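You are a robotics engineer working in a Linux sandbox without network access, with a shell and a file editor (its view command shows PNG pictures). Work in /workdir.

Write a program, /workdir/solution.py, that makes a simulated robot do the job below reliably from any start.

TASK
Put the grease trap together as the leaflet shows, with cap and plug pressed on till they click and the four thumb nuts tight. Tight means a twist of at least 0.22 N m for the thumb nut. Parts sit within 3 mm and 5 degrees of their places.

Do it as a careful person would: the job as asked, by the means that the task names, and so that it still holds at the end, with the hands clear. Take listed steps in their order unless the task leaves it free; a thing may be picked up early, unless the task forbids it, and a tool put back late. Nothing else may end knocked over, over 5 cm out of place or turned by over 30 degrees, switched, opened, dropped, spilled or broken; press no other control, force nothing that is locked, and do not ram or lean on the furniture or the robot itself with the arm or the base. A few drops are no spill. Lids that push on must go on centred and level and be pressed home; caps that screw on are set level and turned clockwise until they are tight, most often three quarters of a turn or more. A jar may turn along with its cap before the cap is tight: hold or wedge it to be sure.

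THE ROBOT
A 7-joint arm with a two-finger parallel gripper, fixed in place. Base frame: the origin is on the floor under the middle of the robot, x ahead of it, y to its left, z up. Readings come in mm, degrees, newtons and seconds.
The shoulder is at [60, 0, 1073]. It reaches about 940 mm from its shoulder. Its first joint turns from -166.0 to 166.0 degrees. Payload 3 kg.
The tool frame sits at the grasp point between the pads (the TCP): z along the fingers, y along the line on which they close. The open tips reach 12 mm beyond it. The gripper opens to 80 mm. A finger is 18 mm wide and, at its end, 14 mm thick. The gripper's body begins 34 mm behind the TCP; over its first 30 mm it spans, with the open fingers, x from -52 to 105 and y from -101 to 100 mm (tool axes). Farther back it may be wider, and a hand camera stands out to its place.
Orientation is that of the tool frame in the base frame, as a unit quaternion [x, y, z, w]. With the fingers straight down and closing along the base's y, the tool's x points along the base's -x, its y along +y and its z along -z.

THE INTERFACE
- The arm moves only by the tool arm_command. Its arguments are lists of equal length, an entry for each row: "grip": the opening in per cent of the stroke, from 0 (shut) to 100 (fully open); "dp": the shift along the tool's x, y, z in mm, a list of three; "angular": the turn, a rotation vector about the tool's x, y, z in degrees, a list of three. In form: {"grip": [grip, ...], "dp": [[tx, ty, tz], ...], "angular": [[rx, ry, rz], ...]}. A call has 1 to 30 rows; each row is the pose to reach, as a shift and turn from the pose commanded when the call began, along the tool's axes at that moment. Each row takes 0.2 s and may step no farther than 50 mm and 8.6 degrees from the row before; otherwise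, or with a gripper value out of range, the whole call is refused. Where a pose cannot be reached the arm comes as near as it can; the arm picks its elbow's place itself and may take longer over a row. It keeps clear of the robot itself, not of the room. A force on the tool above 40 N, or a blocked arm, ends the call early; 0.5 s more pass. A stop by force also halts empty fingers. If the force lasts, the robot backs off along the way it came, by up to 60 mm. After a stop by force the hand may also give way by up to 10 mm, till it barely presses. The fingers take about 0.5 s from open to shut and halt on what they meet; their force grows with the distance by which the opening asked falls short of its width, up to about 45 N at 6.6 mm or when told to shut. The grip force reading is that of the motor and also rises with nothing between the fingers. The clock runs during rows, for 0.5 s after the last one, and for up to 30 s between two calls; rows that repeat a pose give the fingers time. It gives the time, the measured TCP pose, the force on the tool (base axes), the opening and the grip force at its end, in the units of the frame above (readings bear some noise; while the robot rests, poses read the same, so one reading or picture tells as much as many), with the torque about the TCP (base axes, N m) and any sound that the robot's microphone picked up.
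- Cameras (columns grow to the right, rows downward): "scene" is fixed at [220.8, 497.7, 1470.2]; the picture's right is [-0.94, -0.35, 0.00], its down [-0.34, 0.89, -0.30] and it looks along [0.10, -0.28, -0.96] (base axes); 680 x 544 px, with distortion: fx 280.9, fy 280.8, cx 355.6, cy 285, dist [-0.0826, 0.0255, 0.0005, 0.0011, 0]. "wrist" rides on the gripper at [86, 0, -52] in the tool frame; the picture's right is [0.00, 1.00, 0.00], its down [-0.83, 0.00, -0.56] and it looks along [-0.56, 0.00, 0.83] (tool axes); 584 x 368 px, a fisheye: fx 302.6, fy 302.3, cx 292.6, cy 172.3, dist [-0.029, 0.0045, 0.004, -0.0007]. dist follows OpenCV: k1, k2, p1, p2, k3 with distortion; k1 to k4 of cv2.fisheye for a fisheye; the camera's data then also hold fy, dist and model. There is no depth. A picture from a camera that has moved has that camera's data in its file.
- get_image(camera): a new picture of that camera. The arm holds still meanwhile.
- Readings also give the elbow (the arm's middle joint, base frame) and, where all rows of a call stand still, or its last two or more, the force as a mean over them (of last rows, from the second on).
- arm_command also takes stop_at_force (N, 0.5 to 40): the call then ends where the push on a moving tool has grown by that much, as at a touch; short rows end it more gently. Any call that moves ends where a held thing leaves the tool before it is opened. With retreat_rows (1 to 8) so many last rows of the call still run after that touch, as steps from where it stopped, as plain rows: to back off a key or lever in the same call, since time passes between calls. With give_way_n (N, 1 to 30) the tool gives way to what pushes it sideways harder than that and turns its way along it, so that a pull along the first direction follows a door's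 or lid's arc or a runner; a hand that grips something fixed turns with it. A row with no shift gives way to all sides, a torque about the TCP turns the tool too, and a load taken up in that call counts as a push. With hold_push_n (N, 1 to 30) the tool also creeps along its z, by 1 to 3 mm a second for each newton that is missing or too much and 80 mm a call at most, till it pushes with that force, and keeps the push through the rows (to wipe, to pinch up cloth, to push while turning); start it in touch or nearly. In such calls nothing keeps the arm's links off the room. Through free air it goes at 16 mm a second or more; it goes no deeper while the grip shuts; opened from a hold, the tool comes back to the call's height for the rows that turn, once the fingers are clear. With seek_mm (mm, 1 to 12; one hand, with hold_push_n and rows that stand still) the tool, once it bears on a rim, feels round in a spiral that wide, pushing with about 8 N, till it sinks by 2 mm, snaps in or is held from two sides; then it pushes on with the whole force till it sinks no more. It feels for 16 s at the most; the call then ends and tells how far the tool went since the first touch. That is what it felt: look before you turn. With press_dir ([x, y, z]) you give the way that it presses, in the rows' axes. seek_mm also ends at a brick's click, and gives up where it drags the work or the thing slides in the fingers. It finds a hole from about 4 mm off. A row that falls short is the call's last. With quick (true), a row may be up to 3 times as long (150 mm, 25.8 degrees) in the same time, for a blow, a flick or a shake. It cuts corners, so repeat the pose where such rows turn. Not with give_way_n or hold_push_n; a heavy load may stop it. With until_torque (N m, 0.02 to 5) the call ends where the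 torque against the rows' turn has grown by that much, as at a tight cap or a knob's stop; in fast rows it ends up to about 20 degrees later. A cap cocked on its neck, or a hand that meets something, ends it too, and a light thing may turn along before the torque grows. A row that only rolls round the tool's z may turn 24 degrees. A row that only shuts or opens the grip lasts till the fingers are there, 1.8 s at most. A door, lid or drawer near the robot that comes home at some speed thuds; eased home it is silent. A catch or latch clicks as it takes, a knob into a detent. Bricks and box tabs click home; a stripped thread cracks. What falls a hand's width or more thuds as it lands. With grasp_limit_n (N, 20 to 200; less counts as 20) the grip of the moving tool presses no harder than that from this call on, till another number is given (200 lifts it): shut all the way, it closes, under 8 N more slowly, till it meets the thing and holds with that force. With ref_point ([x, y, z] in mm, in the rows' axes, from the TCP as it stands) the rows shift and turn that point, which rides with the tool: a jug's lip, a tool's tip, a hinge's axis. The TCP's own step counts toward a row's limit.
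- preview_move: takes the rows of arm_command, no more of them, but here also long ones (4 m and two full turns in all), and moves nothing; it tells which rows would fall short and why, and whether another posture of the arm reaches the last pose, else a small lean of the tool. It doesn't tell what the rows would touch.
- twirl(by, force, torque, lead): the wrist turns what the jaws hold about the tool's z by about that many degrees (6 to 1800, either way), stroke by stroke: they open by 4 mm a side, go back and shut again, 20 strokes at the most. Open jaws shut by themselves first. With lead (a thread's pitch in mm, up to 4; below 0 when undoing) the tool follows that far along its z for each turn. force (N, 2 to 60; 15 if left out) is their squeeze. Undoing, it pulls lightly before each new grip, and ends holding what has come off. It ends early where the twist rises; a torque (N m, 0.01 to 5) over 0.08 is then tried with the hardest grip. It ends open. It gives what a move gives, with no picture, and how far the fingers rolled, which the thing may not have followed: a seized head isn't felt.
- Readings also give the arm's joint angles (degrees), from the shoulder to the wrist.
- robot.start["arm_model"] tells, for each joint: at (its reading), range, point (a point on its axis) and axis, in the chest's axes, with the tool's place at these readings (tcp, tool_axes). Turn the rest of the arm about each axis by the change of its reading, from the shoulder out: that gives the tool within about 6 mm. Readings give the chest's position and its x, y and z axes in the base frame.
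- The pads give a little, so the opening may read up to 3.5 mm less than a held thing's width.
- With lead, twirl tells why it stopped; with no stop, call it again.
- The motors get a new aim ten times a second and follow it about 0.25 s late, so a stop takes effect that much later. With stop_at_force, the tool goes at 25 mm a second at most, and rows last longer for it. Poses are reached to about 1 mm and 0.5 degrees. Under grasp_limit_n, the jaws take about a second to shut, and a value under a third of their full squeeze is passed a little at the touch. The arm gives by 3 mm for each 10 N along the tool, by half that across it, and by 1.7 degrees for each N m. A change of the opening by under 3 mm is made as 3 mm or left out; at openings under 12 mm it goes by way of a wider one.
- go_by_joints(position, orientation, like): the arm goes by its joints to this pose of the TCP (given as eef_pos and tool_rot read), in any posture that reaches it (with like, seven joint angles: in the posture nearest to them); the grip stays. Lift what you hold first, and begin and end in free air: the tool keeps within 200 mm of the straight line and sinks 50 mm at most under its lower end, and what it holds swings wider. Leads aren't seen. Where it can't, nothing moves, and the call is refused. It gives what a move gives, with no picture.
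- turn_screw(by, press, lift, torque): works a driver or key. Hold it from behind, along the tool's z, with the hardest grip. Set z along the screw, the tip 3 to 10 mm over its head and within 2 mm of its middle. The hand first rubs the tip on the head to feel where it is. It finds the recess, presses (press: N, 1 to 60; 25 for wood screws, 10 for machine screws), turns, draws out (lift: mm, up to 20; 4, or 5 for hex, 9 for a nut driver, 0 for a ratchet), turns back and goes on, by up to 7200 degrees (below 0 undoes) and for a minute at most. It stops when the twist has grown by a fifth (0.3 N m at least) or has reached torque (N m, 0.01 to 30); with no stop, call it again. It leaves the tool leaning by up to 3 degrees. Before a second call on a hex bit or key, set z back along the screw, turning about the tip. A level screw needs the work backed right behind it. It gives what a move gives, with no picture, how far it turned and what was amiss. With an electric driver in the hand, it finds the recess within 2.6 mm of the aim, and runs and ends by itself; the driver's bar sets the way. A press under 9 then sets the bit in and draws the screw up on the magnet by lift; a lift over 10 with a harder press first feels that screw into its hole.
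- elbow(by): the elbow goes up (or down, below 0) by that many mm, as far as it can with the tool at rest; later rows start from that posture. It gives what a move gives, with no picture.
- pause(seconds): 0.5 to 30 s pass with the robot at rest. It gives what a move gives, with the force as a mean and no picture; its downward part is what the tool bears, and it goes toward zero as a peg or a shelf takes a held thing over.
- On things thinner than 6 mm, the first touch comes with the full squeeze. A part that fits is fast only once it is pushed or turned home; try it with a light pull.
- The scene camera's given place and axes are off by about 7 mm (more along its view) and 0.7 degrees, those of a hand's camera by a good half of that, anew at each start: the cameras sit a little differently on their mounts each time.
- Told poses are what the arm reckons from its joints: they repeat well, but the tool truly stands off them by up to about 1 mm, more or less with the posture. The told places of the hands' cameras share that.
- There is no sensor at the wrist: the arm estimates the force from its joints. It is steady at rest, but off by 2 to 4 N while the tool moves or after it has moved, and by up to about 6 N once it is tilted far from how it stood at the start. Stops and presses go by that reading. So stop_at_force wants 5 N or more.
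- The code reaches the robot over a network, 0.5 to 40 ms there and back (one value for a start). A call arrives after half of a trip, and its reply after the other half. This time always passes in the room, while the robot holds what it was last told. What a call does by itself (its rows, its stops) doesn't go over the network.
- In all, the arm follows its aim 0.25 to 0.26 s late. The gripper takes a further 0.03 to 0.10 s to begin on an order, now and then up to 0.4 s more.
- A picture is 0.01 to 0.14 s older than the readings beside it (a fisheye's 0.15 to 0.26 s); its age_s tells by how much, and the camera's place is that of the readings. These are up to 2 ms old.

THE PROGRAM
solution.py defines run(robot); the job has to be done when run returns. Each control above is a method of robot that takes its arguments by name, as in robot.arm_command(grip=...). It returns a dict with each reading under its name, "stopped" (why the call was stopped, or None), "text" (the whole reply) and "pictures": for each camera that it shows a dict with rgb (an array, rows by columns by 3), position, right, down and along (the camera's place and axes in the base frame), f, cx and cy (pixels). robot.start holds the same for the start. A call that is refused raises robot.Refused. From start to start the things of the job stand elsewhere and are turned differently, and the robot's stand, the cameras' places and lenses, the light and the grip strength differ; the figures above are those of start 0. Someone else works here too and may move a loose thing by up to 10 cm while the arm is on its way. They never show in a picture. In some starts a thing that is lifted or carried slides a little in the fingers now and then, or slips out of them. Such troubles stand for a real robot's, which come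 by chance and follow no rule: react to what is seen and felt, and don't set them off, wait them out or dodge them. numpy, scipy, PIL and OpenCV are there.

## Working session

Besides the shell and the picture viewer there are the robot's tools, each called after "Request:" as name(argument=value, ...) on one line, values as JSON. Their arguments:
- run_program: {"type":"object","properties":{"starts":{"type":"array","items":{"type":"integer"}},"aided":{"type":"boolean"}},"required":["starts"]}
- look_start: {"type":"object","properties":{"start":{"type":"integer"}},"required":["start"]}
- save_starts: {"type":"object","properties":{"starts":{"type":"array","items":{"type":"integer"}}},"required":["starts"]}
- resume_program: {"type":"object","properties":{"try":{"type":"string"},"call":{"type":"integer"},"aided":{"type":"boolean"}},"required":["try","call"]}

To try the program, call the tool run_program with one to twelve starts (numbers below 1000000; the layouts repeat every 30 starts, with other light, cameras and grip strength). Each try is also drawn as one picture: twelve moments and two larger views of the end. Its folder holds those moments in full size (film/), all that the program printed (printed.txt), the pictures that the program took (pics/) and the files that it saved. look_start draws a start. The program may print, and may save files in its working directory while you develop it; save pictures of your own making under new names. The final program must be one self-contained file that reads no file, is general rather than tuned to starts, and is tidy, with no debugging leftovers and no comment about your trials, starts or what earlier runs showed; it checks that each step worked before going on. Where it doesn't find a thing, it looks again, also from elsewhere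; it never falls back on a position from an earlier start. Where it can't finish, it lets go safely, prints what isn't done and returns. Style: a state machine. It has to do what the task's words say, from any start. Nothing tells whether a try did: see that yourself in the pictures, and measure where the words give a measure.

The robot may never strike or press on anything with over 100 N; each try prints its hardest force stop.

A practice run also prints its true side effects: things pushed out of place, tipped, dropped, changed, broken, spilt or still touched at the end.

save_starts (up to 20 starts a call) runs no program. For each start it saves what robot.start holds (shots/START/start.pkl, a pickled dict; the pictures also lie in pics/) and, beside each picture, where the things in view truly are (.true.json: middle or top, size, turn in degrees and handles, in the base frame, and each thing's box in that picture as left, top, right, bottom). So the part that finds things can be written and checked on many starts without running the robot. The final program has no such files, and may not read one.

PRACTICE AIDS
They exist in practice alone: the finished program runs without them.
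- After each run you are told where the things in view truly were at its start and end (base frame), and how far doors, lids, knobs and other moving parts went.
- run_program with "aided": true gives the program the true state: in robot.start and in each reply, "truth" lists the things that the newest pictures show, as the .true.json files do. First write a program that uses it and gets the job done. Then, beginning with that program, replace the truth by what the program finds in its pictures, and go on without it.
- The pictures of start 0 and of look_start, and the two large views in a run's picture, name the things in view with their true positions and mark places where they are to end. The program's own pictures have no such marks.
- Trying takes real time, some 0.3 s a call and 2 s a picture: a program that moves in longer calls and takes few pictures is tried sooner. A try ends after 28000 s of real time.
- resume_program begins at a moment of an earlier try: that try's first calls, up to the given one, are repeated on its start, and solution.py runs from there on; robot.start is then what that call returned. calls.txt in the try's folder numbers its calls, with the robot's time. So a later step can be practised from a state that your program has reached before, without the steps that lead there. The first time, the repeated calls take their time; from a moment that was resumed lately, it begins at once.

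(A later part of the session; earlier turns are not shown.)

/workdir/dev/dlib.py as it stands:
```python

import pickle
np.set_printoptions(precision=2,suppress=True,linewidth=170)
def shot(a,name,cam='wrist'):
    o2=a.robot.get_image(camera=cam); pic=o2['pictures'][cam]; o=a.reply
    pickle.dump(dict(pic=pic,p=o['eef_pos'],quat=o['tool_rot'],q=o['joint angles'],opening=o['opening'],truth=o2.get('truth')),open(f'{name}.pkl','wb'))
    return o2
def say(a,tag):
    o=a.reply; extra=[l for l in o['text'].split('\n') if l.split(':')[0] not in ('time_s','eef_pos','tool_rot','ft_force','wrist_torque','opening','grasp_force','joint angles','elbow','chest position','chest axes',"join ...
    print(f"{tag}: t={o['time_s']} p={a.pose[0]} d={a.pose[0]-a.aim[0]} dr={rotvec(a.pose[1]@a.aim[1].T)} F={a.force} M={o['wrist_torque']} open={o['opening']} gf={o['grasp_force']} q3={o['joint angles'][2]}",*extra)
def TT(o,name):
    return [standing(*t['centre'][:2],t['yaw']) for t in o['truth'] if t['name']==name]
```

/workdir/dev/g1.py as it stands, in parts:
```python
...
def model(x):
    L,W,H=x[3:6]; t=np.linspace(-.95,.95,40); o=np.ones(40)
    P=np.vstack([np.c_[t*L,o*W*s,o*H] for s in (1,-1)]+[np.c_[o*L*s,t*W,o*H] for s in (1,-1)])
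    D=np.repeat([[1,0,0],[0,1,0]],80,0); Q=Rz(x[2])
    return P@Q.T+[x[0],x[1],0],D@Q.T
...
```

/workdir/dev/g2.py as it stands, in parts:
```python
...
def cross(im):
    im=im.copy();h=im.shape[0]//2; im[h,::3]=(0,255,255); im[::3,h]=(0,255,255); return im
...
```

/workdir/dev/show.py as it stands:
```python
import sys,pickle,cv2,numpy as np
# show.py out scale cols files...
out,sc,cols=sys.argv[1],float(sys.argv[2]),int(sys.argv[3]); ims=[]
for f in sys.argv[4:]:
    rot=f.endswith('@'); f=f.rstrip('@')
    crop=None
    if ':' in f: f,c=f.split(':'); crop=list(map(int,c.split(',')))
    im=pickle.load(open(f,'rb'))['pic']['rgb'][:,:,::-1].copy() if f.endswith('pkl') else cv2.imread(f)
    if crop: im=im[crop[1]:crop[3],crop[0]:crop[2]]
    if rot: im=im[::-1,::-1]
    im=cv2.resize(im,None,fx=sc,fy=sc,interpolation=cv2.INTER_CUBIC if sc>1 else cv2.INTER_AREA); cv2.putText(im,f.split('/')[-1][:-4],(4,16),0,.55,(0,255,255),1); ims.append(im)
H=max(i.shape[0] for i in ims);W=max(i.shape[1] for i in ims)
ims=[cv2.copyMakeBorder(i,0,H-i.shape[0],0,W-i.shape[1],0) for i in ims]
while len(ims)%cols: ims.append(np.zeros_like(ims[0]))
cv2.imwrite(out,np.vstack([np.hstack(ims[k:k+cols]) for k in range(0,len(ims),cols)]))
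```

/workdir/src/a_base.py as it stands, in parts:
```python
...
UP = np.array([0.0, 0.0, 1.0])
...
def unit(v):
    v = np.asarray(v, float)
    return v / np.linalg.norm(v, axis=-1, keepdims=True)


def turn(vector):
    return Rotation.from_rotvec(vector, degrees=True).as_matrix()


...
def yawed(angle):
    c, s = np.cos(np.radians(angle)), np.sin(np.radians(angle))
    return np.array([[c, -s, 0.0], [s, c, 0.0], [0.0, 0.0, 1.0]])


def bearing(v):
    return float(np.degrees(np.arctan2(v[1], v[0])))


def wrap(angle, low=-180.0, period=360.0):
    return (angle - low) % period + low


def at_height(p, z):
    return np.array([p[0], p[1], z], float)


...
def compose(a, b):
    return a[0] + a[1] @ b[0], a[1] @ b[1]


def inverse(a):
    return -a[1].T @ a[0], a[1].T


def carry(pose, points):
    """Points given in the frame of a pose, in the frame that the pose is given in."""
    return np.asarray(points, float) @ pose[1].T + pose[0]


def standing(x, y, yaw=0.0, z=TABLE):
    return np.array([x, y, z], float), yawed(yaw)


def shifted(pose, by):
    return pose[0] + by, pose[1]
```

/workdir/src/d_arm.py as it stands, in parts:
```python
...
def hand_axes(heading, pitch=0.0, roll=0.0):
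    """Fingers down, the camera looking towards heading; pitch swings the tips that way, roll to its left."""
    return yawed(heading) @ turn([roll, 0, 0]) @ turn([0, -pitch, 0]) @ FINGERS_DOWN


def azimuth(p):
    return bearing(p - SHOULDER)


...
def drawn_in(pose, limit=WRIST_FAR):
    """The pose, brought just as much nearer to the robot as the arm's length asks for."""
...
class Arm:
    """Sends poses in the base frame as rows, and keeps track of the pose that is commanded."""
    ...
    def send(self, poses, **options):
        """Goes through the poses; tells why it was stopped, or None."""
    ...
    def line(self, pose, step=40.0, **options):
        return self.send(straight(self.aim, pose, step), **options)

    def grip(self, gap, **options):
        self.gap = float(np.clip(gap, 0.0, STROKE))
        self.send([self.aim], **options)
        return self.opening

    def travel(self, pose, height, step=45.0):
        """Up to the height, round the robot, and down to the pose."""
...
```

View /workdir/tmp/a.png

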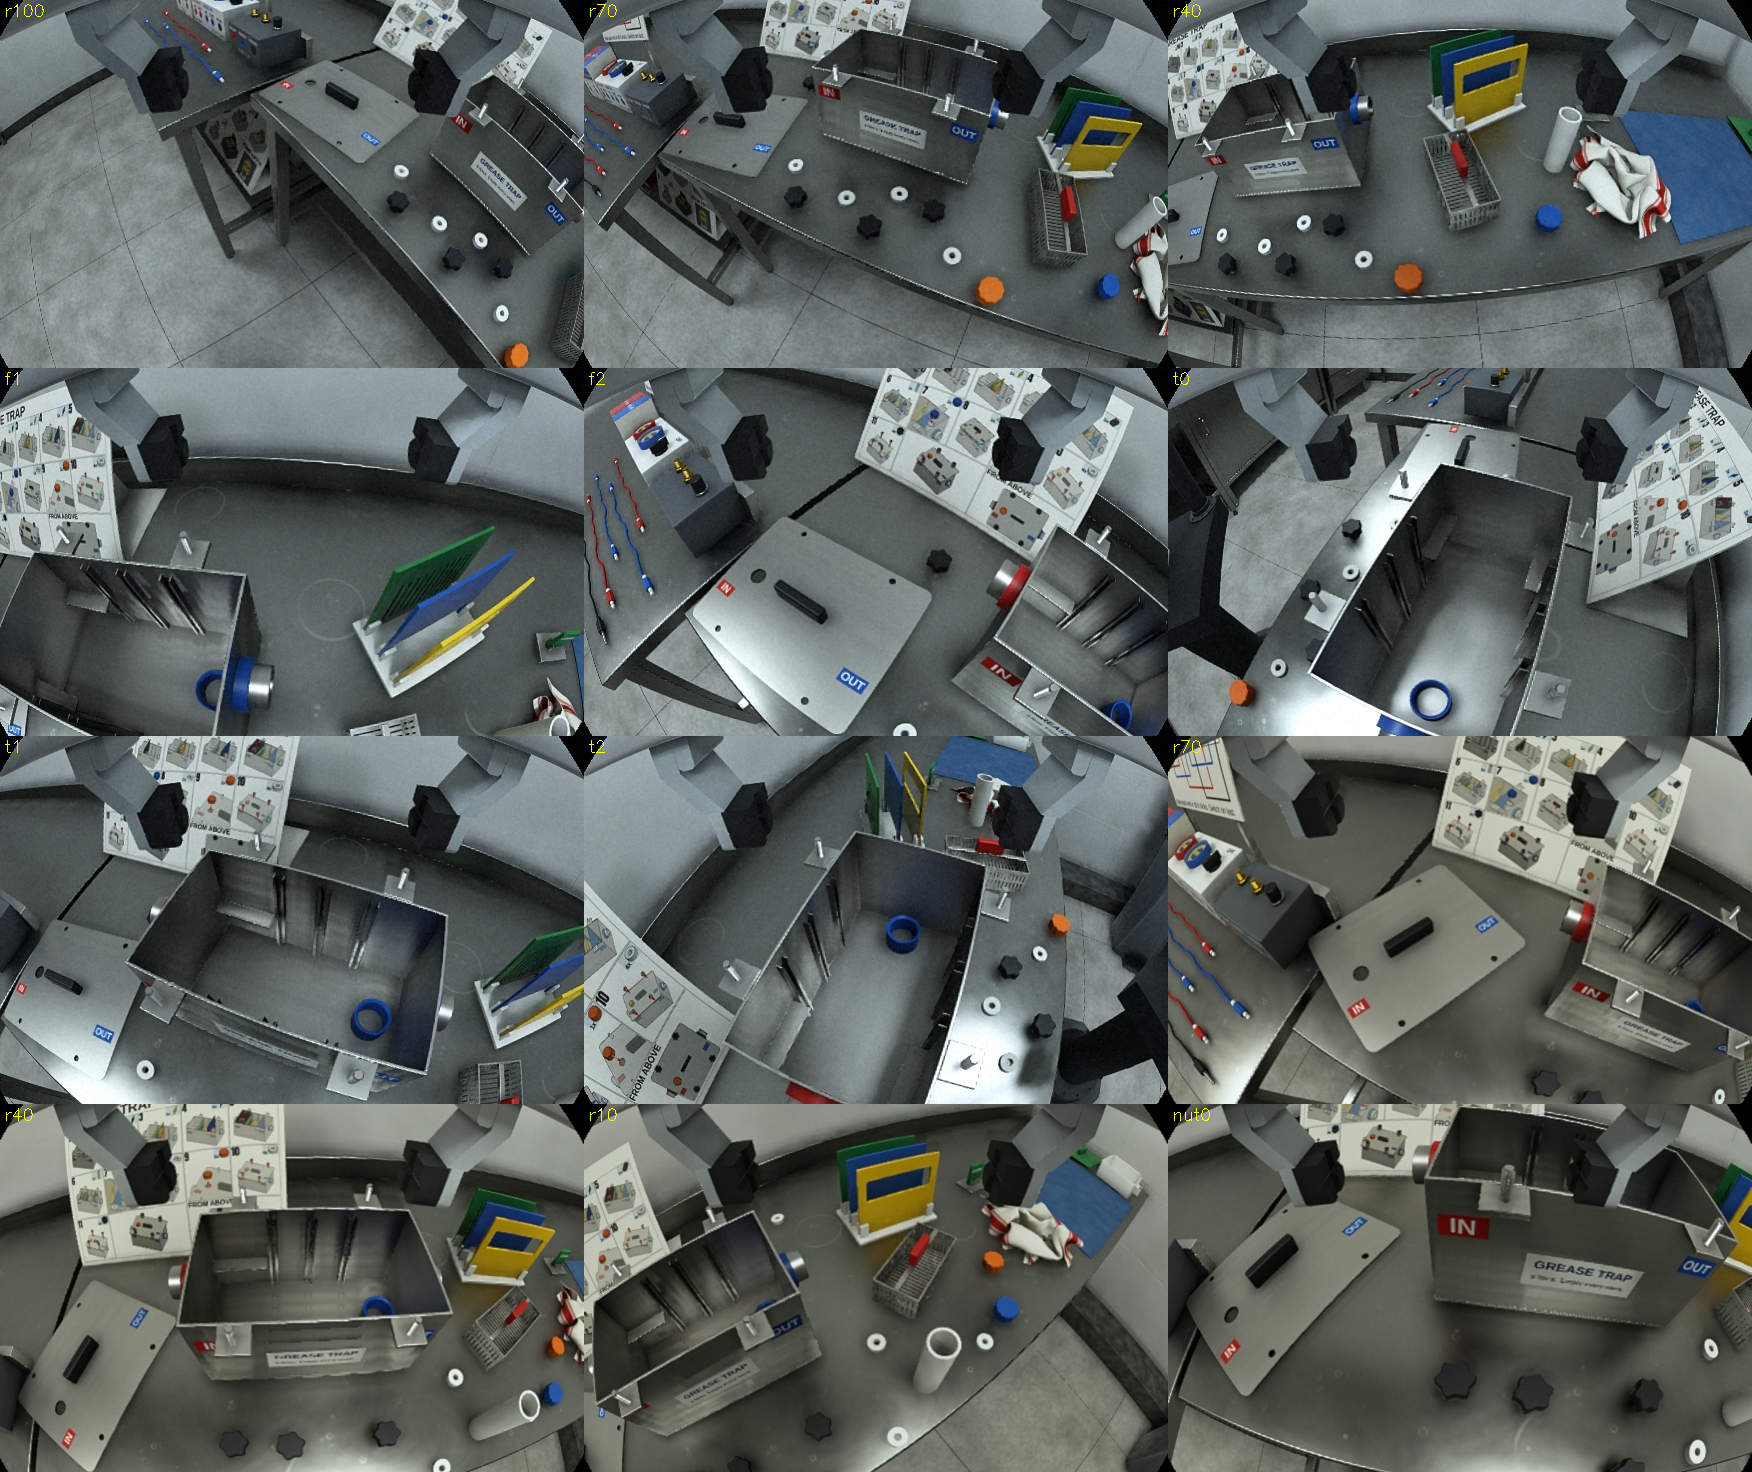

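```bash
cd /workdir; cat > src/b_view.py <<'EOF'

# ---------------------------------------------------------------- the hand's camera

CAMERA_PLACE = np.array([86.0, 0.0, -52.0])
HUES = {"red": (0, 13), "orange": (22, 11), "yellow": (48, 13), "green": (138, 38), "blue": (219, 22)}


def sample(image, uv):
    flat = np.ascontiguousarray(uv.reshape(-1, uv.shape[-2], 2), np.float32)
    return cv2.remap(image, flat, None, cv2.INTER_CUBIC, borderMode=cv2.BORDER_REPLICATE).reshape(uv.shape[:-1])


def corners(low, high):
    return np.array([[x, y, z] for x in (low[0], high[0]) for y in (low[1], high[1]) for z in (low[2], high[2])], float)


class View:
    """A picture of the hand's camera. The mount is that camera's error: a shift and a turn in its own axes."""

    def __init__(self, picture, tool_position, opening, mount):
        self.focal = np.array([picture["f"], picture["fy"]])
        self.centre = np.array([picture["cx"], picture["cy"]])
        self.lens = np.array(picture["dist"], float)
        told = Rotation.from_matrix(np.column_stack([picture["right"], picture["down"], picture["along"]])).as_matrix()
        nominal = Rotation.from_matrix([[0, -0.8271, -0.5621], [1, 0, 0], [0, -0.5621, 0.8271]]).as_matrix()
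        self.tool = np.array(tool_position, float), told @ nominal.T
        self.told = carry(self.tool, CAMERA_PLACE), told
        self.remount(mount)
        rgb = picture["rgb"].astype(np.float32)
        plain = rgb[(rgb.max(2) - rgb.min(2) < 0.22 * rgb.max(2)) & (rgb.max(2) < 235)].mean(0)
        self.rgb = cv2.GaussianBlur(rgb * (plain.mean() / plain), (0, 0), 0.7)
        self.signals = {}
        self.clear = np.zeros(rgb.shape[:2], np.uint8)
        self.clear[3:-34, 3:-3] = 1
        self.clear[cv2.dilate((cv2.blur(rgb.max(2), (5, 5)) < 1.5).astype(np.uint8), np.ones((15, 15))) > 0] = 0
        for side in (-1, 1):
            y = side * (opening / 2 + np.array([-1.5, 15.0, 30.0]))
            self.hide(carry(self.tool, np.vstack([corners((-10, y[0], -12), (10, y[1], 13)),
                                                  corners((-12, y[0], -36), (12, y[2], -22))])))

    def remount(self, mount):
        self.eye, self.axes = compose(self.told, (mount[:3], turn(mount[3:])))

    def hide(self, points):
        """Leaves out the part of the picture that a body with these corners covers."""
        spread = (points[:, None] + points[None]).reshape(-1, 3) / 2
        cv2.fillConvexPoly(self.clear, cv2.convexHull(np.round(self.project(spread)).astype(np.int32)), 0)

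    def project(self, points):
        p = (np.asarray(points, float) - self.eye) @ self.axes
        off = np.hypot(p[..., 0], p[..., 1]) + 1e-9
        angle = np.minimum(np.arctan2(off, p[..., 2]), 1.6)
        bent = angle * np.polyval([*self.lens[::-1], 1.0], angle ** 2)
        return p[..., :2] * (bent / off)[..., None] * self.focal + self.centre

    def rays(self, uv):
        p = (np.asarray(uv, float) - self.centre) / self.focal
        bent = np.linalg.norm(p, axis=-1) + 1e-9
        angle = bent
        for _ in range(6):
            angle = bent / np.polyval([*self.lens[::-1], 1.0], angle ** 2)
        return np.concatenate([p * (np.sin(angle) / bent)[..., None], np.cos(angle)[..., None]], -1) @ self.axes.T

    def on_level(self, uv, z):
        ray = self.rays(uv)
        return self.eye + ray * ((z - self.eye[2]) / np.minimum(ray[..., 2], -1e-3))[..., None]

    def shows(self, uv):
        u, v = np.round(uv[..., 0]).astype(int), np.round(uv[..., 1]).astype(int)
        rows, columns = self.clear.shape
        return self.clear[np.clip(v, 0, rows - 1), np.clip(u, 0, columns - 1)] > 0

    def signal(self, name):
        """'light' and 'dark' are brightness; a colour is its strength; 'is ' and a colour goes from 0 to 1."""
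        if name not in self.signals:
            if name in ("light", "dark"):
                image = self.rgb.mean(2) * (1 if name == "light" else -1)
            else:
                hue, strength = cv2.split(cv2.cvtColor(self.rgb, cv2.COLOR_RGB2HSV))[0], np.ptp(self.rgb, axis=2)
                middle, width = HUES[name.split()[-1]]
                near = np.clip(1.5 * (1.4 - np.abs(wrap(hue - middle)) / width), 0, 1)
                pure = np.clip((strength / (self.rgb.max(2) + 15) - 0.22) / 0.16, 0, 1)
                image = near * (pure if name.startswith("is ") else strength)
            self.signals[name] = image.astype(np.float32)
        return self.signals[name]

    def read(self, name, points):
        """The signal at these points; NaN where the picture doesn't show them."""
        uv = self.project(points)
        return np.where(self.shows(uv), sample(self.signal(name), uv), np.nan)


# ---------------------------------------------------------------- fitting outlines to pictures


class Edge:
    """Points on an edge of a model, with its direction and the way that leads out of the body.

    The kind says what the signal does there: 'falls' outwards, 'jumps' either way, or has a 'ridge' 3 mm wide.
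    """

    def __init__(self, points, along, outward, signal, kind="falls", weight=1.0):
        self.points = np.asarray(points, float).reshape(-1, 3)
        self.along = np.broadcast_to(along, self.points.shape)
        self.outward = np.broadcast_to(outward, self.points.shape)
        self.signal, self.kind, self.weight = signal, kind, weight


def line_edge(a, b, outward, signal, kind="falls", weight=1.0, spacing=5.0):
    a, b = np.array(a, float), np.array(b, float)
    count = max(3, int(np.linalg.norm(b - a) / spacing))
    share = (np.arange(count)[:, None] + 0.5) / count
    return Edge(a + (b - a) * share, unit(b - a), outward, signal, kind, weight)


def frame_edges(centre, half_x, half_y, signal, kind="falls", weight=1.0, margin=2.0, spacing=5.0):
    """The four sides of a level rectangle."""
    edges = []
    for out, run in (([half_x, 0, 0], [0, half_y - margin, 0]), ([0, half_y, 0], [half_x - margin, 0, 0])):
        for side in (-1, 1):
            middle = np.add(centre, np.multiply(out, side))
            edges.append(line_edge(middle - run, middle + run, unit(out) * side, signal, kind, weight, spacing))
    return edges


def arc_edge(centre, radius, signal, kind="falls", weight=1.0, middle=0.0, span=360.0, count=36, hole=False):
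    angle = np.radians(middle + span * ((np.arange(count) + 0.5) / count - 0.5))
    out = np.column_stack([np.cos(angle), np.sin(angle), 0 * angle])
    return Edge(np.add(centre, out * radius), np.cross(UP, out), -out if hole else out, signal, kind, weight)


def block_edges(eye, low, high, signal, weight=1.0, spacing=4.0):
    """The outline of a block as it is seen from the eye, less its foot."""
    faces = [(axis, side) for axis in range(3) for side in (0, 1)]
    bounds = np.array([low, high], float)
    seen = {(axis, side): (eye[axis] - bounds[side, axis]) * (2 * side - 1) > 0 for axis, side in faces}
    edges = []
    for first in faces:
        for second in faces:
            if first[0] != second[0] and seen[first] and not seen[second] and (2, 0) not in (first, second):
                ends = bounds.copy()
                outward = np.zeros(3)
                for axis, side in (first, second):
                    ends[:, axis] = bounds[side, axis]
                    outward[axis] = 2 * side - 1
                inset = 0.08 * (ends[1] - ends[0])
                edges.append(line_edge(ends[0] + inset, ends[1] - inset, outward, signal, "falls", weight, spacing))
    return edges


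def trace(view, pose, edge, reach):
    """Looks across an edge by so many pixels: where it was seen, the normal there, and how clearly."""
    points = carry(pose, edge.points)
    uv = view.project(points)
    along = unit(view.project(points + 0.5 * edge.along @ pose[1].T) - uv + 1e-9)
    normal = along[:, ::-1] * [1, -1]
    outward = ((view.project(points + 0.5 * edge.outward @ pose[1].T) - uv) * normal).sum(1) * 2
    normal *= np.where(outward < 0, -1, 1)[:, None]
    offsets = np.arange(-reach, reach + 0.01, 0.25 if reach < 5 else 0.5)
    image = view.signal(edge.signal)

    def profile(shift):
        return sample(image, uv[:, None] + normal[:, None] * (offsets + shift)[..., None])

    if edge.kind == "ridge":
        side = np.clip(2.0 * np.abs(outward), 2.0, 7.0)[:, None]
        inside, outside = profile(-side), profile(side)
        top = (profile(-0.2 * side) + profile(0.2 * side)) / 2
        response = np.minimum(top - inside, top - outside) + 0.1 * (top - inside)
    else:
        response = profile(-1.0) - profile(1.0)
        response = np.abs(response) if edge.kind == "jumps" else response
    best = (response * (1 - 0.4 * (offsets / reach) ** 2)).argmax(1).clip(1, len(offsets) - 2)
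    rows = np.arange(len(uv))
    for _ in range(2):
        best = (best + np.argmax([response[rows, best + k] for k in (-1, 0, 1)], axis=0) - 1).clip(1, len(offsets) - 2)
    before, peak, after = (response[rows, best + k] for k in (-1, 0, 1))
    bend = np.minimum(before - 2 * peak + after, -1e-6)
    offset = offsets[best] + np.clip(0.5 * (before - after) / bend, -1, 1) * (offsets[1] - offsets[0])
    found = uv + normal * offset[:, None]
    shown = view.shows(uv) & view.shows(uv + 3 * normal) & view.shows(uv - 3 * normal)
    clarity = np.clip((peak - 2.0) / 8.0, 0, 1) * (peak >= np.maximum(before, after)) * shown
    return found, normal, clarity, shown


class Fit:
    """Moves a model until its edges lie on those of the pictures.

    model(eye) gives the edges that show from a place; freedom gives, for shifts along the model's axes and turns
    about them, how far off the guess may be (0 holds it). With a mount, the camera's error is found as well.
    """

    def __init__(self, views, model, guess, freedom, reaches=(8, 5, 3, 2), mount=None):
        self.views, self.model, self.guess, self.mount = views, model, guess, mount
        spread = np.array([*freedom, *([0] * 6 if mount is None else [3, 3, 3, 0.6, 0.6, 0.6])], float)
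        self.free = np.flatnonzero(spread)
        self.spread = spread[self.free]
        self.change = np.zeros(12)
        self.pose = self.apply(self.change)
        for reach in reaches:
            self.match(reach)
            self.solve(max(0.5, reach / 4))
        self.match(2.5)
        close = np.abs(self.misses(self.change)) < 1.2
        self.shown = float(self.visible.mean())
        self.support = float((self.clarity * close).sum() / max((self.weights * self.visible).sum(), 1e-6))

    def apply(self, change):
        if self.mount is not None:
            for view in self.views:
                view.remount(self.mount + change[6:])
        return compose(self.guess, (change[:3], turn(change[3:6])))

    def match(self, reach):
        self.matches, columns = [], []
        for view in self.views:
            edges = self.model(carry(inverse(self.pose), view.eye))
            traces = [trace(view, self.pose, edge, reach) for edge in edges]
            found, normal, clarity, shown = (np.concatenate(part) for part in zip(*traces))
            weights = np.concatenate([np.full(len(edge.points), edge.weight) for edge in edges])
            self.matches.append((view, np.vstack([edge.points for edge in edges]), found, normal))
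            columns.append((clarity * weights, weights, shown))
        self.clarity, self.weights, self.visible = (np.concatenate(part) for part in zip(*columns))

    def misses(self, change):
        pose = self.apply(change)
        return np.concatenate([((view.project(carry(pose, points)) - found) * normal).sum(1)
                               for view, points, found, normal in self.matches])

    def solve(self, scale):
        miss = self.misses(self.change)
        slopes = np.column_stack([(self.misses(self.change + 0.01 * np.eye(12)[k]) - miss) * 100 for k in self.free])
        step = np.zeros(len(self.free))
        for width in (3 * scale, 2 * scale, scale, scale, scale):
            weight = self.clarity / (1 + ((miss + slopes @ step) / width) ** 2) ** 2
            step = -np.linalg.solve((slopes.T * weight) @ slopes + np.diag(self.spread ** -2.0),
                                    (slopes.T * weight) @ miss + self.change[self.free] / self.spread ** 2)
        self.change[self.free] += step
        self.pose = self.apply(self.change)
EOF
cat > dev/vlib.py <<'EOF'
import sys,glob,pickle,time,os
for f in sorted(glob.glob('/workdir/src/[a-e]*.py')): exec(compile(open(f).read(),f,'exec'))
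np.set_printoptions(precision=2,suppress=True,linewidth=170)
def load(f,mount=np.zeros(6),told=False):
    d=pickle.load(open(f,'rb')); v=View(d['pic'],d['p'],d['opening'],mount); v.d=d; v.name=f
    if told: v.told=(np.array(d['pic']['position']),v.told[1]); v.remount(mount)
    return v
def truth(run):
    T={}
    for t in pickle.load(open(run+'/truth.pk','rb')): T.setdefault(t['name'],[]).append(standing(*t['centre'][:2],t['yaw']))
    return T
def draw(v,model,pose,sc=3,crop=None,mask=False):
    im=np.clip(v.rgb[:,:,::-1],0,255); im=(255*(im/255.)**.75).astype(np.uint8)
    if mask: im[v.clear==0]//=2
    im=cv2.resize(im,None,fx=sc,fy=sc,interpolation=cv2.INTER_CUBIC); pts=[]
    for e in model(carry(inverse(pose),v.eye)):
        uv=(v.project(carry(pose,e.points))+.5)*sc-.5; pts.append(uv); cl=trace(v,pose,e,2.5)[2]
        for p,c in zip(uv,cl): cv2.circle(im,tuple(np.round(p).astype(int)),1,(0,255,0) if c>.5 else (0,0,255),-1)
    if crop:
        c=np.vstack(pts).mean(0); im=cv2.getRectSubPix(im,crop,tuple(map(float,c)))
    return im
def tile(ims,cols,out='tmp/a.png'):
    ims=list(ims)
    while len(ims)%cols: ims.append(np.zeros_like(ims[0]))
    cv2.imwrite(out,np.vstack([np.hstack(ims[k:k+cols]) for k in range(0,len(ims),cols)]))
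def pp(pose): return np.r_[pose[0],bearing(pose[1][:,0])]
EOF
cat > dev/t1.py <<'EOF'
exec(open('dev/vlib.py').read())
def trap_model(eye): return frame_edges((0,0,151),134.4,79.5,'light','ridge',margin=6)
for run,names,g in [('runs/006_start9',[f't{i}' for i in range(9)],standing(462,303,-47))]+[(r,['t0','t1','t2'],None) for r in sorted(glob.glob('runs/008*'))]:
  g=g or truth(run)['grease trap'][0]
  for told in (0,1):
    for nm in ([names,names[0:1]+names[3:5]] if len(names)>3 else [names,names+['f1','f2']]):
        vs=[load(f'{run}/{n}.pkl',told=told) for n in nm]; t=time.time()
        f=Fit(vs,trap_model,g,(9,9,0,0,0,3),(10,6,4,3,2),mount=np.zeros(6)); m=f.misses(f.change)[f.clarity>.5]
        print(run[-7:],told,len(nm),pp(f.pose)-pp(g),f.change[6:],round(f.support,2),round(f.shown,2),round(np.median(abs(m)),3),round(time.time()-t,2))
    if not told:
        for v in vs:
            f1=Fit([v],trap_model,f.pose,(9,9,0,0,0,3)); print('      ',f1.change[[0,1,5]],round(f1.support,2),end='')
        print()
tile([draw(v,trap_model,f.pose,1.5,mask=True) for v in vs[:4]],2)
EOF
python3 dev/t1.py
```

```text
_start9 0 9 [ 0.38  0.07  0.   -0.12] [-0.81 -0.61 -0.65  0.34 -0.05  0.04] 0.75 0.85 0.279 0.17
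_start9 0 3 [ 0.3   0.21  0.   -0.17] [-1.34 -0.25 -0.56  0.4   0.09  0.17] 0.73 0.96 0.227 0.06
       [ 0.09 -0.07 -0.04] 0.77       [-0.12 -0.03  0.08] 0.72       [ 0.72  0.06 -0.03] 0.74
_start9 1 9 [ 0.22 -0.77  0.   -0.03] [-1.13  0.26 -1.01  0.41 -0.01 -0.01] 0.77 0.85 0.269 0.17
_start9 1 3 [ 0.21 -0.76  0.   -0.17] [-1.17  0.6  -1.21  0.49  0.01  0.15] 0.75 0.96 0.203 0.07
start33 0 3 [-0.28 -0.61  0.   -0.79] [-0.87 -0.16  7.01 -0.04 -0.15 -0.05] 0.87 0.96 0.189 0.06
start33 0 5 [-0.27 -0.61  0.   -0.56] [-1.64  0.08  6.89  0.01  0.01 -0.22] 0.87 0.81 0.191 0.1
       [-0.09 -0.01  0.06] 0.85       [ 0.31 -0.05 -0.04] 0.93       [-0.01  0.07 -0.08] 0.82       [-0.14  0.11 -0.  ] 0.83       [ 0.07 -0.08  0.15] 0.92
start33 1 3 [-0.86 -1.29  0.   -0.82] [-1.09  0.43  6.83 -0.09 -0.13 -0.01] 0.86 0.96 0.188 0.06
start33 1 5 [-0.84 -1.24  0.   -0.56] [-1.65  1.02  6.6   0.04  0.01 -0.21] 0.87 0.81 0.226 0.1
start34 0 3 [ 0.13 -0.01  0.   -0.15] [ 2.68  2.07  5.18 -0.16  0.22 -0.2 ] 0.91 0.94 0.172 0.06
start34 0 5 [ 0.14  0.    0.   -0.11] [ 2.48  1.64  5.21 -0.24  0.27 -0.22] 0.9 0.82 0.189 0.1
       [ 0.07  0.04 -0.04] 0.89       [-0.1  -0.14  0.03] 0.91       [ 0.1  -0.01  0.03] 0.92       [-0.04  0.07 -0.02] 0.82       [0.11 0.16 0.09] 0.92
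start34 1 3 [ 0.24  1.17  0.   -0.16] [ 2.79  3.03  4.82 -0.15  0.21 -0.23] 0.91 0.94 0.193 0.07
start34 1 5 [ 0.23  1.14  0.   -0.15] [ 2.85  3.25  4.65 -0.1   0.2  -0.22] 0.9 0.82 0.2 0.1
start39 0 3 [ 0.27 -0.87  0.   -0.32] [-1.02 -1.64  7.63 -0.16 -0.2  -0.01] 0.84 0.94 0.212 0.06
start39 0 5 [ 0.27 -0.87  0.   -0.32] [-1.02 -1.64  7.63 -0.16 -0.2  -0.01] 0.84 0.56 0.212 0.09
       [-0.1  -0.02  0.02] 0.8       [ 0.2  -0.02 -0.06] 0.82       [-0.05  0.05  0.03] 0.89       [0. 0. 0.] 0.0       [0. 0. 0.] 0.0
start39 1 3 [ 1.18 -1.44  0.   -0.35] [-1.13 -0.86  7.32 -0.16 -0.18  0.02] 0.84 0.94 0.221 0.05
start39 1 5 [ 1.18 -1.44  0.   -0.35] [-1.13 -0.86  7.32 -0.16 -0.18  0.02] 0.84 0.56 0.221 0.09
```

```bash
cd /workdir; sed -i 's/\[3, 3, 3, 0.6, 0.6, 0.6\]/[3, 3, 6, 0.5, 0.5, 0.5]/' src/b_view.py; cat > dev/x4.py <<'EOF'
def trap_model(eye): return frame_edges((0,0,151),134.4,79.5,'light','ridge',margin=6)
def run(robot):
    a=Arm(robot); S=robot.start
    def view(name,mount):
        o=shot(a,name); return View(o['pictures']['wrist'],a.pose[0],a.opening,mount)
    trap=TT(S,'grease trap')[0]; az=azimuth(trap[0]); vs=[]
    for i,h in enumerate((90,-90,0)):
        a.travel(drawn_in((at_height(trap[0]-yawed(az+h)[:,0]*60,1060),hand_axes(az+h)),712),1050); vs.append(view(f't{i}',np.zeros(6)))
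    f=Fit(vs,trap_model,trap,(9,9,0,0,0,3),(10,6,4,3,2),mount=np.zeros(6)); trap=f.pose; mount=f.change[6:]; ty=bearing(trap[1][:,0]); print(trap[0],ty,mount)
    pickle.dump((trap,mount),open('cal.pk','wb'))
    def outward(yaw,p): return yaw if abs(wrap(yaw-azimuth(p)))<=90 else yaw+180
    def pick(name,p,h,gap,hi=1050):
        a.gap=gap; a.travel((p+UP*50,hand_axes(h)),hi); shot(a,name+'_pre')
        a.line((p,hand_axes(h)),15); a.grip(0); say(a,name+' grip'); shot(a,name+'_grip')
        a.line(shifted(a.aim,UP*30),10); a.send([a.aim]*3); say(a,name+' lifted')
    def put(name,p,h,above,gap,hi=1050,f=7):
        a.travel((p+UP*above,hand_axes(h)),hi); say(a,name+' above'); shot(a,name+'_above')
        a.line((p-UP*6,hand_axes(h)),6,stop_at_force=f); a.send([a.aim]*3); say(a,name+' down'); shot(a,name+'_down')
    def leave(name,gap):
        a.grip(gap); a.line(shifted(a.aim,UP*70),20); a.send([a.aim]*2); o=shot(a,name+'_after')
        for t in o['truth']:
            q=carry(inverse(trap),t['centre'])
            if abs(q[0])<140 and abs(q[1])<115 and name.split()[-1][:3] in t['name']+' green yellow blue': print('   ',t['name'],q,t['foot_top_z'],t['yaw'],t['tilt'])
    for name,x in (('screen plate',-47),('weir plate',6),('scum plate',58)):
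        t=TT(S,name)[0]; n=name[:4]
        pick(n,at_height(t[0],880),outward(bearing(t[1][:,0]),t[0]),18)
        put(n,carry(trap,(x,0,135)),outward(ty+90,trap[0]),165,18,1060); leave('plate '+n,18)
    t=TT(S,'strainer basket')[0]
    pick('bask',at_height(t[0],812),outward(bearing(t[1][:,1]),t[0]),30)
    put('bask',carry(trap,(-92.6,0,135)),outward(ty+90,trap[0]),110,30); leave('bask',30)
    t=TT(S,'dip pipe')[0]
    pick('pipe',at_height(t[0],860),azimuth(t[0]),56)
    put('pipe',carry(trap,(101,0,152)),ty+(0 if abs(wrap(ty-az-45))<130 else 180),150,50); leave('pipe',44)
EOF
cat src/a_base.py src/b_view.py src/d_arm.py dev/dlib.py dev/x4.py > solution.py
```

```text
(no output)
```

Request:
run_program(starts=[36], aided=true)

```text
start 36: the program ran to its end; ended at 163 s after 101 calls; force stops 0; side effects: none; picture: runs/009_start36/film.png
truly, at the start (base frame, mm): grease trap middle [460.0, 460.0, 828.0], turned -45.0 degrees; screen plate middle [776.0, 273.0, 817.0], turned -49.0 degrees; weir plate middle [718.0, 223.0, 817.0], turned -49.0 degrees; scum plate middle [747.0, 248.0, 817.0], turned -49.0 degrees; strainer basket middle [593.0, 203.0, 779.0], turned 41.0 degrees; dip pipe middle [560.0, 98.0, 799.0], turned -68.0 degrees; trap lid middle [150.0, 703.0, 756.0], turned -116.0 degrees; nylon washer middle [280.0, 320.0, 744.0], turned 134.0 degrees; nylon washer middle [298.0, 365.0, 744.0], turned 28.0 degrees; nylon washer middle [386.0, 330.0, 744.0], turned 153.0 degrees; nylon washer middle [697.0, 407.0, 744.0], turned 38.0 degrees; pipe cap middle [650.0, 60.0, 753.0], turned -43.0 degrees; sampling plug middle [399.0, 170.0, 752.0], turned -50.0 degrees; thumb nut middle [276.0, 417.0, 753.0],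 turned 124.0 degrees; thumb nut middle [317.0, 280.0, 753.0], turned 23.0 degrees; thumb nut middle [451.0, 248.0, 753.0], turned 142.0 degrees
truly, at the end (base frame, mm): grease trap middle [460.0, 460.0, 828.0], turned -45.0 degrees; screen plate middle [427.0, 491.0, 817.0], turned 45.0 degrees; weir plate middle [463.0, 455.0, 818.0], turned 45.0 degrees; scum plate middle [500.0, 419.0, 818.0], turned 45.0 degrees; strainer basket middle [410.0, 528.0, 822.0], turned 134.0 degrees; dip pipe middle [521.0, 396.0, 830.0], turned 59.0 degrees; trap lid middle [150.0, 703.0, 756.0], turned -116.0 degrees; nylon washer middle [280.0, 320.0, 744.0], turned 134.0 degrees; nylon washer middle [298.0, 365.0, 744.0], turned 28.0 degrees; nylon washer middle [386.0, 330.0, 744.0], turned 153.0 degrees; nylon washer middle [697.0, 407.0, 744.0], turned 38.0 degrees; pipe cap middle [650.0, 60.0, 753.0], turned -43.0 degrees; sampling plug middle [399.0, 170.0, 752.0], turned -50.0 degrees; thumb nut middle [276.0, 417.0, 753.0], turned 124.0 degrees; thumb nut middle [317.0, 280.0, 753.0], turned 23.0 degrees; thumb nut middle [451.0, 248.0, 753.0], turned 142.0 degrees
0.] F=[-1.5  1.6  1. ] M=[-0.17, -0.23, 0.19] open=4.0 gf=36.2 q3=-1.7 mean force: [-1.54, 1.81, 1.2]
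    weir plate [ 6.05 -0.57 78.  ] [748.0, 887.0] 45.0 0
scum grip: t=85.7 p=[746.7 248.9 879.7] d=[-0.3  0.9 -0.3] dr=[ 0.3   0.11 -0.03] F=[-2.3  0.6  0.8] M=[-0.06, -0.05, 0.05] open=3.5 gf=36.0 q3=-17.4 mean force: [-2.1, 0.66, 1.0]
scum lifted: t=88.0 p=[747.3 248.8 909.2] d=[ 0.3  0.8 -0.8] dr=[0.3  0.11 0.07] F=[-1.3  0.8 -1.6] M=[-0.03, -0.13, 0.16] open=4.0 gf=35.9 q3=-17.7 mean force: [-1.26, 0.95, -1.59]
scum above: t=93.9 p=[ 499.4  418.5 1040.3] d=[-0.75 -0.18  0.3 ] dr=[0.11 0.04 0.01] F=[-1.1  1.8  1. ] M=[-0.25, -0.12, 0.11] open=4.0 gf=36.2 q3=-2.4 mean force: [-0.87, 1.91, 0.98]
scum down: t=103.8 p=[500.  418.9 879.9] d=[0.  0.1 0. ] dr=[0. 0. 0.] F=[-0.9  0.   1.4] M=[-0.11, -0.25, 0.29] open=4.0 gf=36.2 q3=-2.9 mean force: [-1.02, -0.13, 1.45]
    scum plate [57.67  0.12 78.  ] [748.0, 887.0] 45.0 0
bask grip: t=116.3 p=[592.9 203.9 811.5] d=[-0.1  0.9 -0.5] dr=[0.   0.   0.33] F=[-1.4  1.   2. ] M=[-0.02, 0.15, 0.15] open=11.8 gf=36.1 q3=-13.1 mean force: [-1.2, 0.86, 0.94]
bask lifted: t=118.6 p=[593.1 203.3 841.2] d=[ 0.1  0.3 -0.8] dr=[ 0.1  -0.05  0.33] F=[-0.5  1.5 -2.6] M=[-0.09, -0.11, 0.32] open=11.8 gf=36.0 q3=-14.3 mean force: [-0.42, 1.5, -2.53]
bask above: t=125.1 p=[392.9 524.3 985. ] d=[-0.72 -0.83  0.  ] dr=[-0.04  0.11  0.01] F=[-1.4  0.6 -0.9] M=[-0.19, -0.24, 0.07] open=11.8 gf=36.0 q3=3.2 mean force: [-1.4, 0.6, -0.87]
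bask down: t=128.7 p=[392.6 524.8 961.6] d=[-0.1 -0.2  0.6] dr=[ 0.33 -0.49 -0.  ] F=[-0.5  0.7 -1.6] M=[-0.07, 0.1, 0.13] open=12.0 gf=35.9 q3=3.4 mean force: [-0.49, 0.75, -1.65]
    strainer basket [-83.04  13.61  82.  ] [746.0, 897.0] 134.0 88
pipe grip: t=140.6 p=[562.2  98.2 860.1] d=[2.2 0.2 0.1] dr=[ 0.14 -0.22  0.16] F=[0.3 1.3 1. ] M=[-0.2, 0.0, 0.2] open=34.6 gf=35.6 q3=-16.8 mean force: [0.39, 1.11, 1.04]
pipe lifted: t=142.9 p=[561.7  98.3 889.8] d=[ 1.7  0.3 -0.2] dr=[ 0.14 -0.22  0.16] F=[-0.2  1.3 -1.5] M=[-0.25, 0.08, 0.23] open=34.6 gf=35.9 q3=-17.8 mean force: [-0.18, 1.12, -1.6]
pipe above: t=149.9 p=[ 530.8  388.3 1042.8] d=[0.23 0.01 0.8 ] dr=[ 0.12 -0.3   0.2 ] F=[-0.1  0.9  0.2] M=[0.04, 0.06, -0.01] open=34.6 gf=35.9 q3=0.4 mean force: [-0.23, 0.84, 0.42]
pipe down: t=159.2 p=[531.3 389.3 897.5] d=[0.  0.1 0. ] dr=[0. 0. 0.] F=[-0.8  0.8  1.4] M=[-0.1, -0.17, 0.07] open=34.6 gf=35.9 q3=-2.1 mean force: [-0.8, 0.89, 1.49]
    dip pipe [88.78 -1.31 90.  ] [769.0, 892.0] 59.0 11
```

```bash
cd /workdir; R=runs/009_start36; head -12 $R/printed.txt | cut -c1-260; python3 dev/show.py tmp/a.png 1.05 3 $R/{scre_pre,scre_grip,scre_above,scum_after,bask_pre,bask_grip,bask_above,bask_down,pipe_pre,pipe_grip,pipe_above,pipe_down}.pkl@
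```

```text
[459.12 459.68 740.  ] -44.97742859708365 [-0.88  0.32 -1.5   0.13 -0.09  0.01]
scre grip: t=25.4 p=[776.2 272.9 879.3] d=[ 0.2 -0.1 -0.7] dr=[-0.15 -0.06 -0.03] F=[-0.3  0.6  1.3] M=[0.04, 0.1, 0.26] open=4.0 gf=36.1 q3=-17.1 mean force: [-0.39, 0.59, 1.34]
scre lifted: t=27.7 p=[776.  272.3 909.9] d=[ 0.  -0.7 -0.1] dr=[-0.15 -0.06 -0.03] F=[-1.5  1.3 -2.8] M=[0.03, -0.28, 0.13] open=4.0 gf=36.0 q3=-17.4 mean force: [-1.47, 1.07, -2.68]
scre above: t=33.5 p=[ 425.7  492.8 1039.8] d=[-0.17 -0.1  -0.2 ] dr=[-0.19  0.17 -0.1 ] F=[-0.7  2.2  0.1] M=[-0.22, -0.1, 0.11] open=4.0 gf=35.9 q3=0.5 mean force: [-0.64, 2.11, -0.04]
scre down: t=43.6 p=[426.4 492.9 879.3] d=[0.1 0.  0. ] dr=[0. 0. 0.] F=[-2.2  0.2  1.6] M=[0.03, -0.31, 0.2] open=4.0 gf=35.9 q3=-0.8 mean force: [-2.09, 0.19, 1.55]
    screen plate [-46.28  -0.54  78.  ] [748.0, 887.0] 45.0 0
weir grip: t=55.6 p=[717.7 222.6 880.4] d=[-0.3 -0.4  0.4] dr=[ 0.05  0.1  -0.18] F=[-0.7  0.9  1.5] M=[-0.12, -0.12, 0.17] open=4.0 gf=35.8 q3=-18.4 mean force: [-0.96, 0.94, 1.29]
weir lifted: t=57.9 p=[717.5 222.6 910.7] d=[-0.5 -0.4  0.7] dr=[ 0.05  0.1  -0.18] F=[-0.7  0.5 -0.7] M=[-0.1, -0.13, 0.05] open=4.0 gf=35.9 q3=-19.0 mean force: [-0.58, 0.45, -0.44]
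weir above: t=63.8 p=[ 462.6  455.5 1040.2] d=[-0.76  0.06  0.2 ] dr=[ 0.06  0.15 -0.25] F=[-1.1  0.9  1.1] M=[-0.07, -0.12, 0.06] open=4.0 gf=36.3 q3=1.2 mean force: [-1.04, 1.13, 0.79]
weir down: t=73.8 p=[463.3 455.8 880.4] d=[-0.1  0.2  0. ] dr=[0. 0. 0.] F=[-1.5  1.6  1. ] M=[-0.17, -0.23, 0.19] open=4.0 gf=36.2 q3=-1.7 mean force: [-1.54, 1.81, 1.2]
    weir plate [ 6.05 -0.57 78.  ] [748.0, 887.0] 45.0 0
scum grip: t=85.7 p=[746.7 248.9 879.7] d=[-0.3  0.9 -0.3] dr=[ 0.3   0.11 -0.03] F=[-2.3  0.6  0.8] M=[-0.06, -0.05, 0.05] open=3.5 gf=36.0 q3=-17.4 mean force: [-2.1, 0.66, 1.0]Traceback (most recent call last):
  File "/workdir/dev/show.py", line 8, in <module>
    im=pickle.load(open(f,'rb'))['pic']['rgb'][:,:,::-1].copy() if f.endswith('pkl') else cv2.imread(f)
                   ~~~~^^^^^^^^
FileNotFoundError: [Errno 2] No such file or directory: 'runs/009_start36/scum_after.pkl'
```

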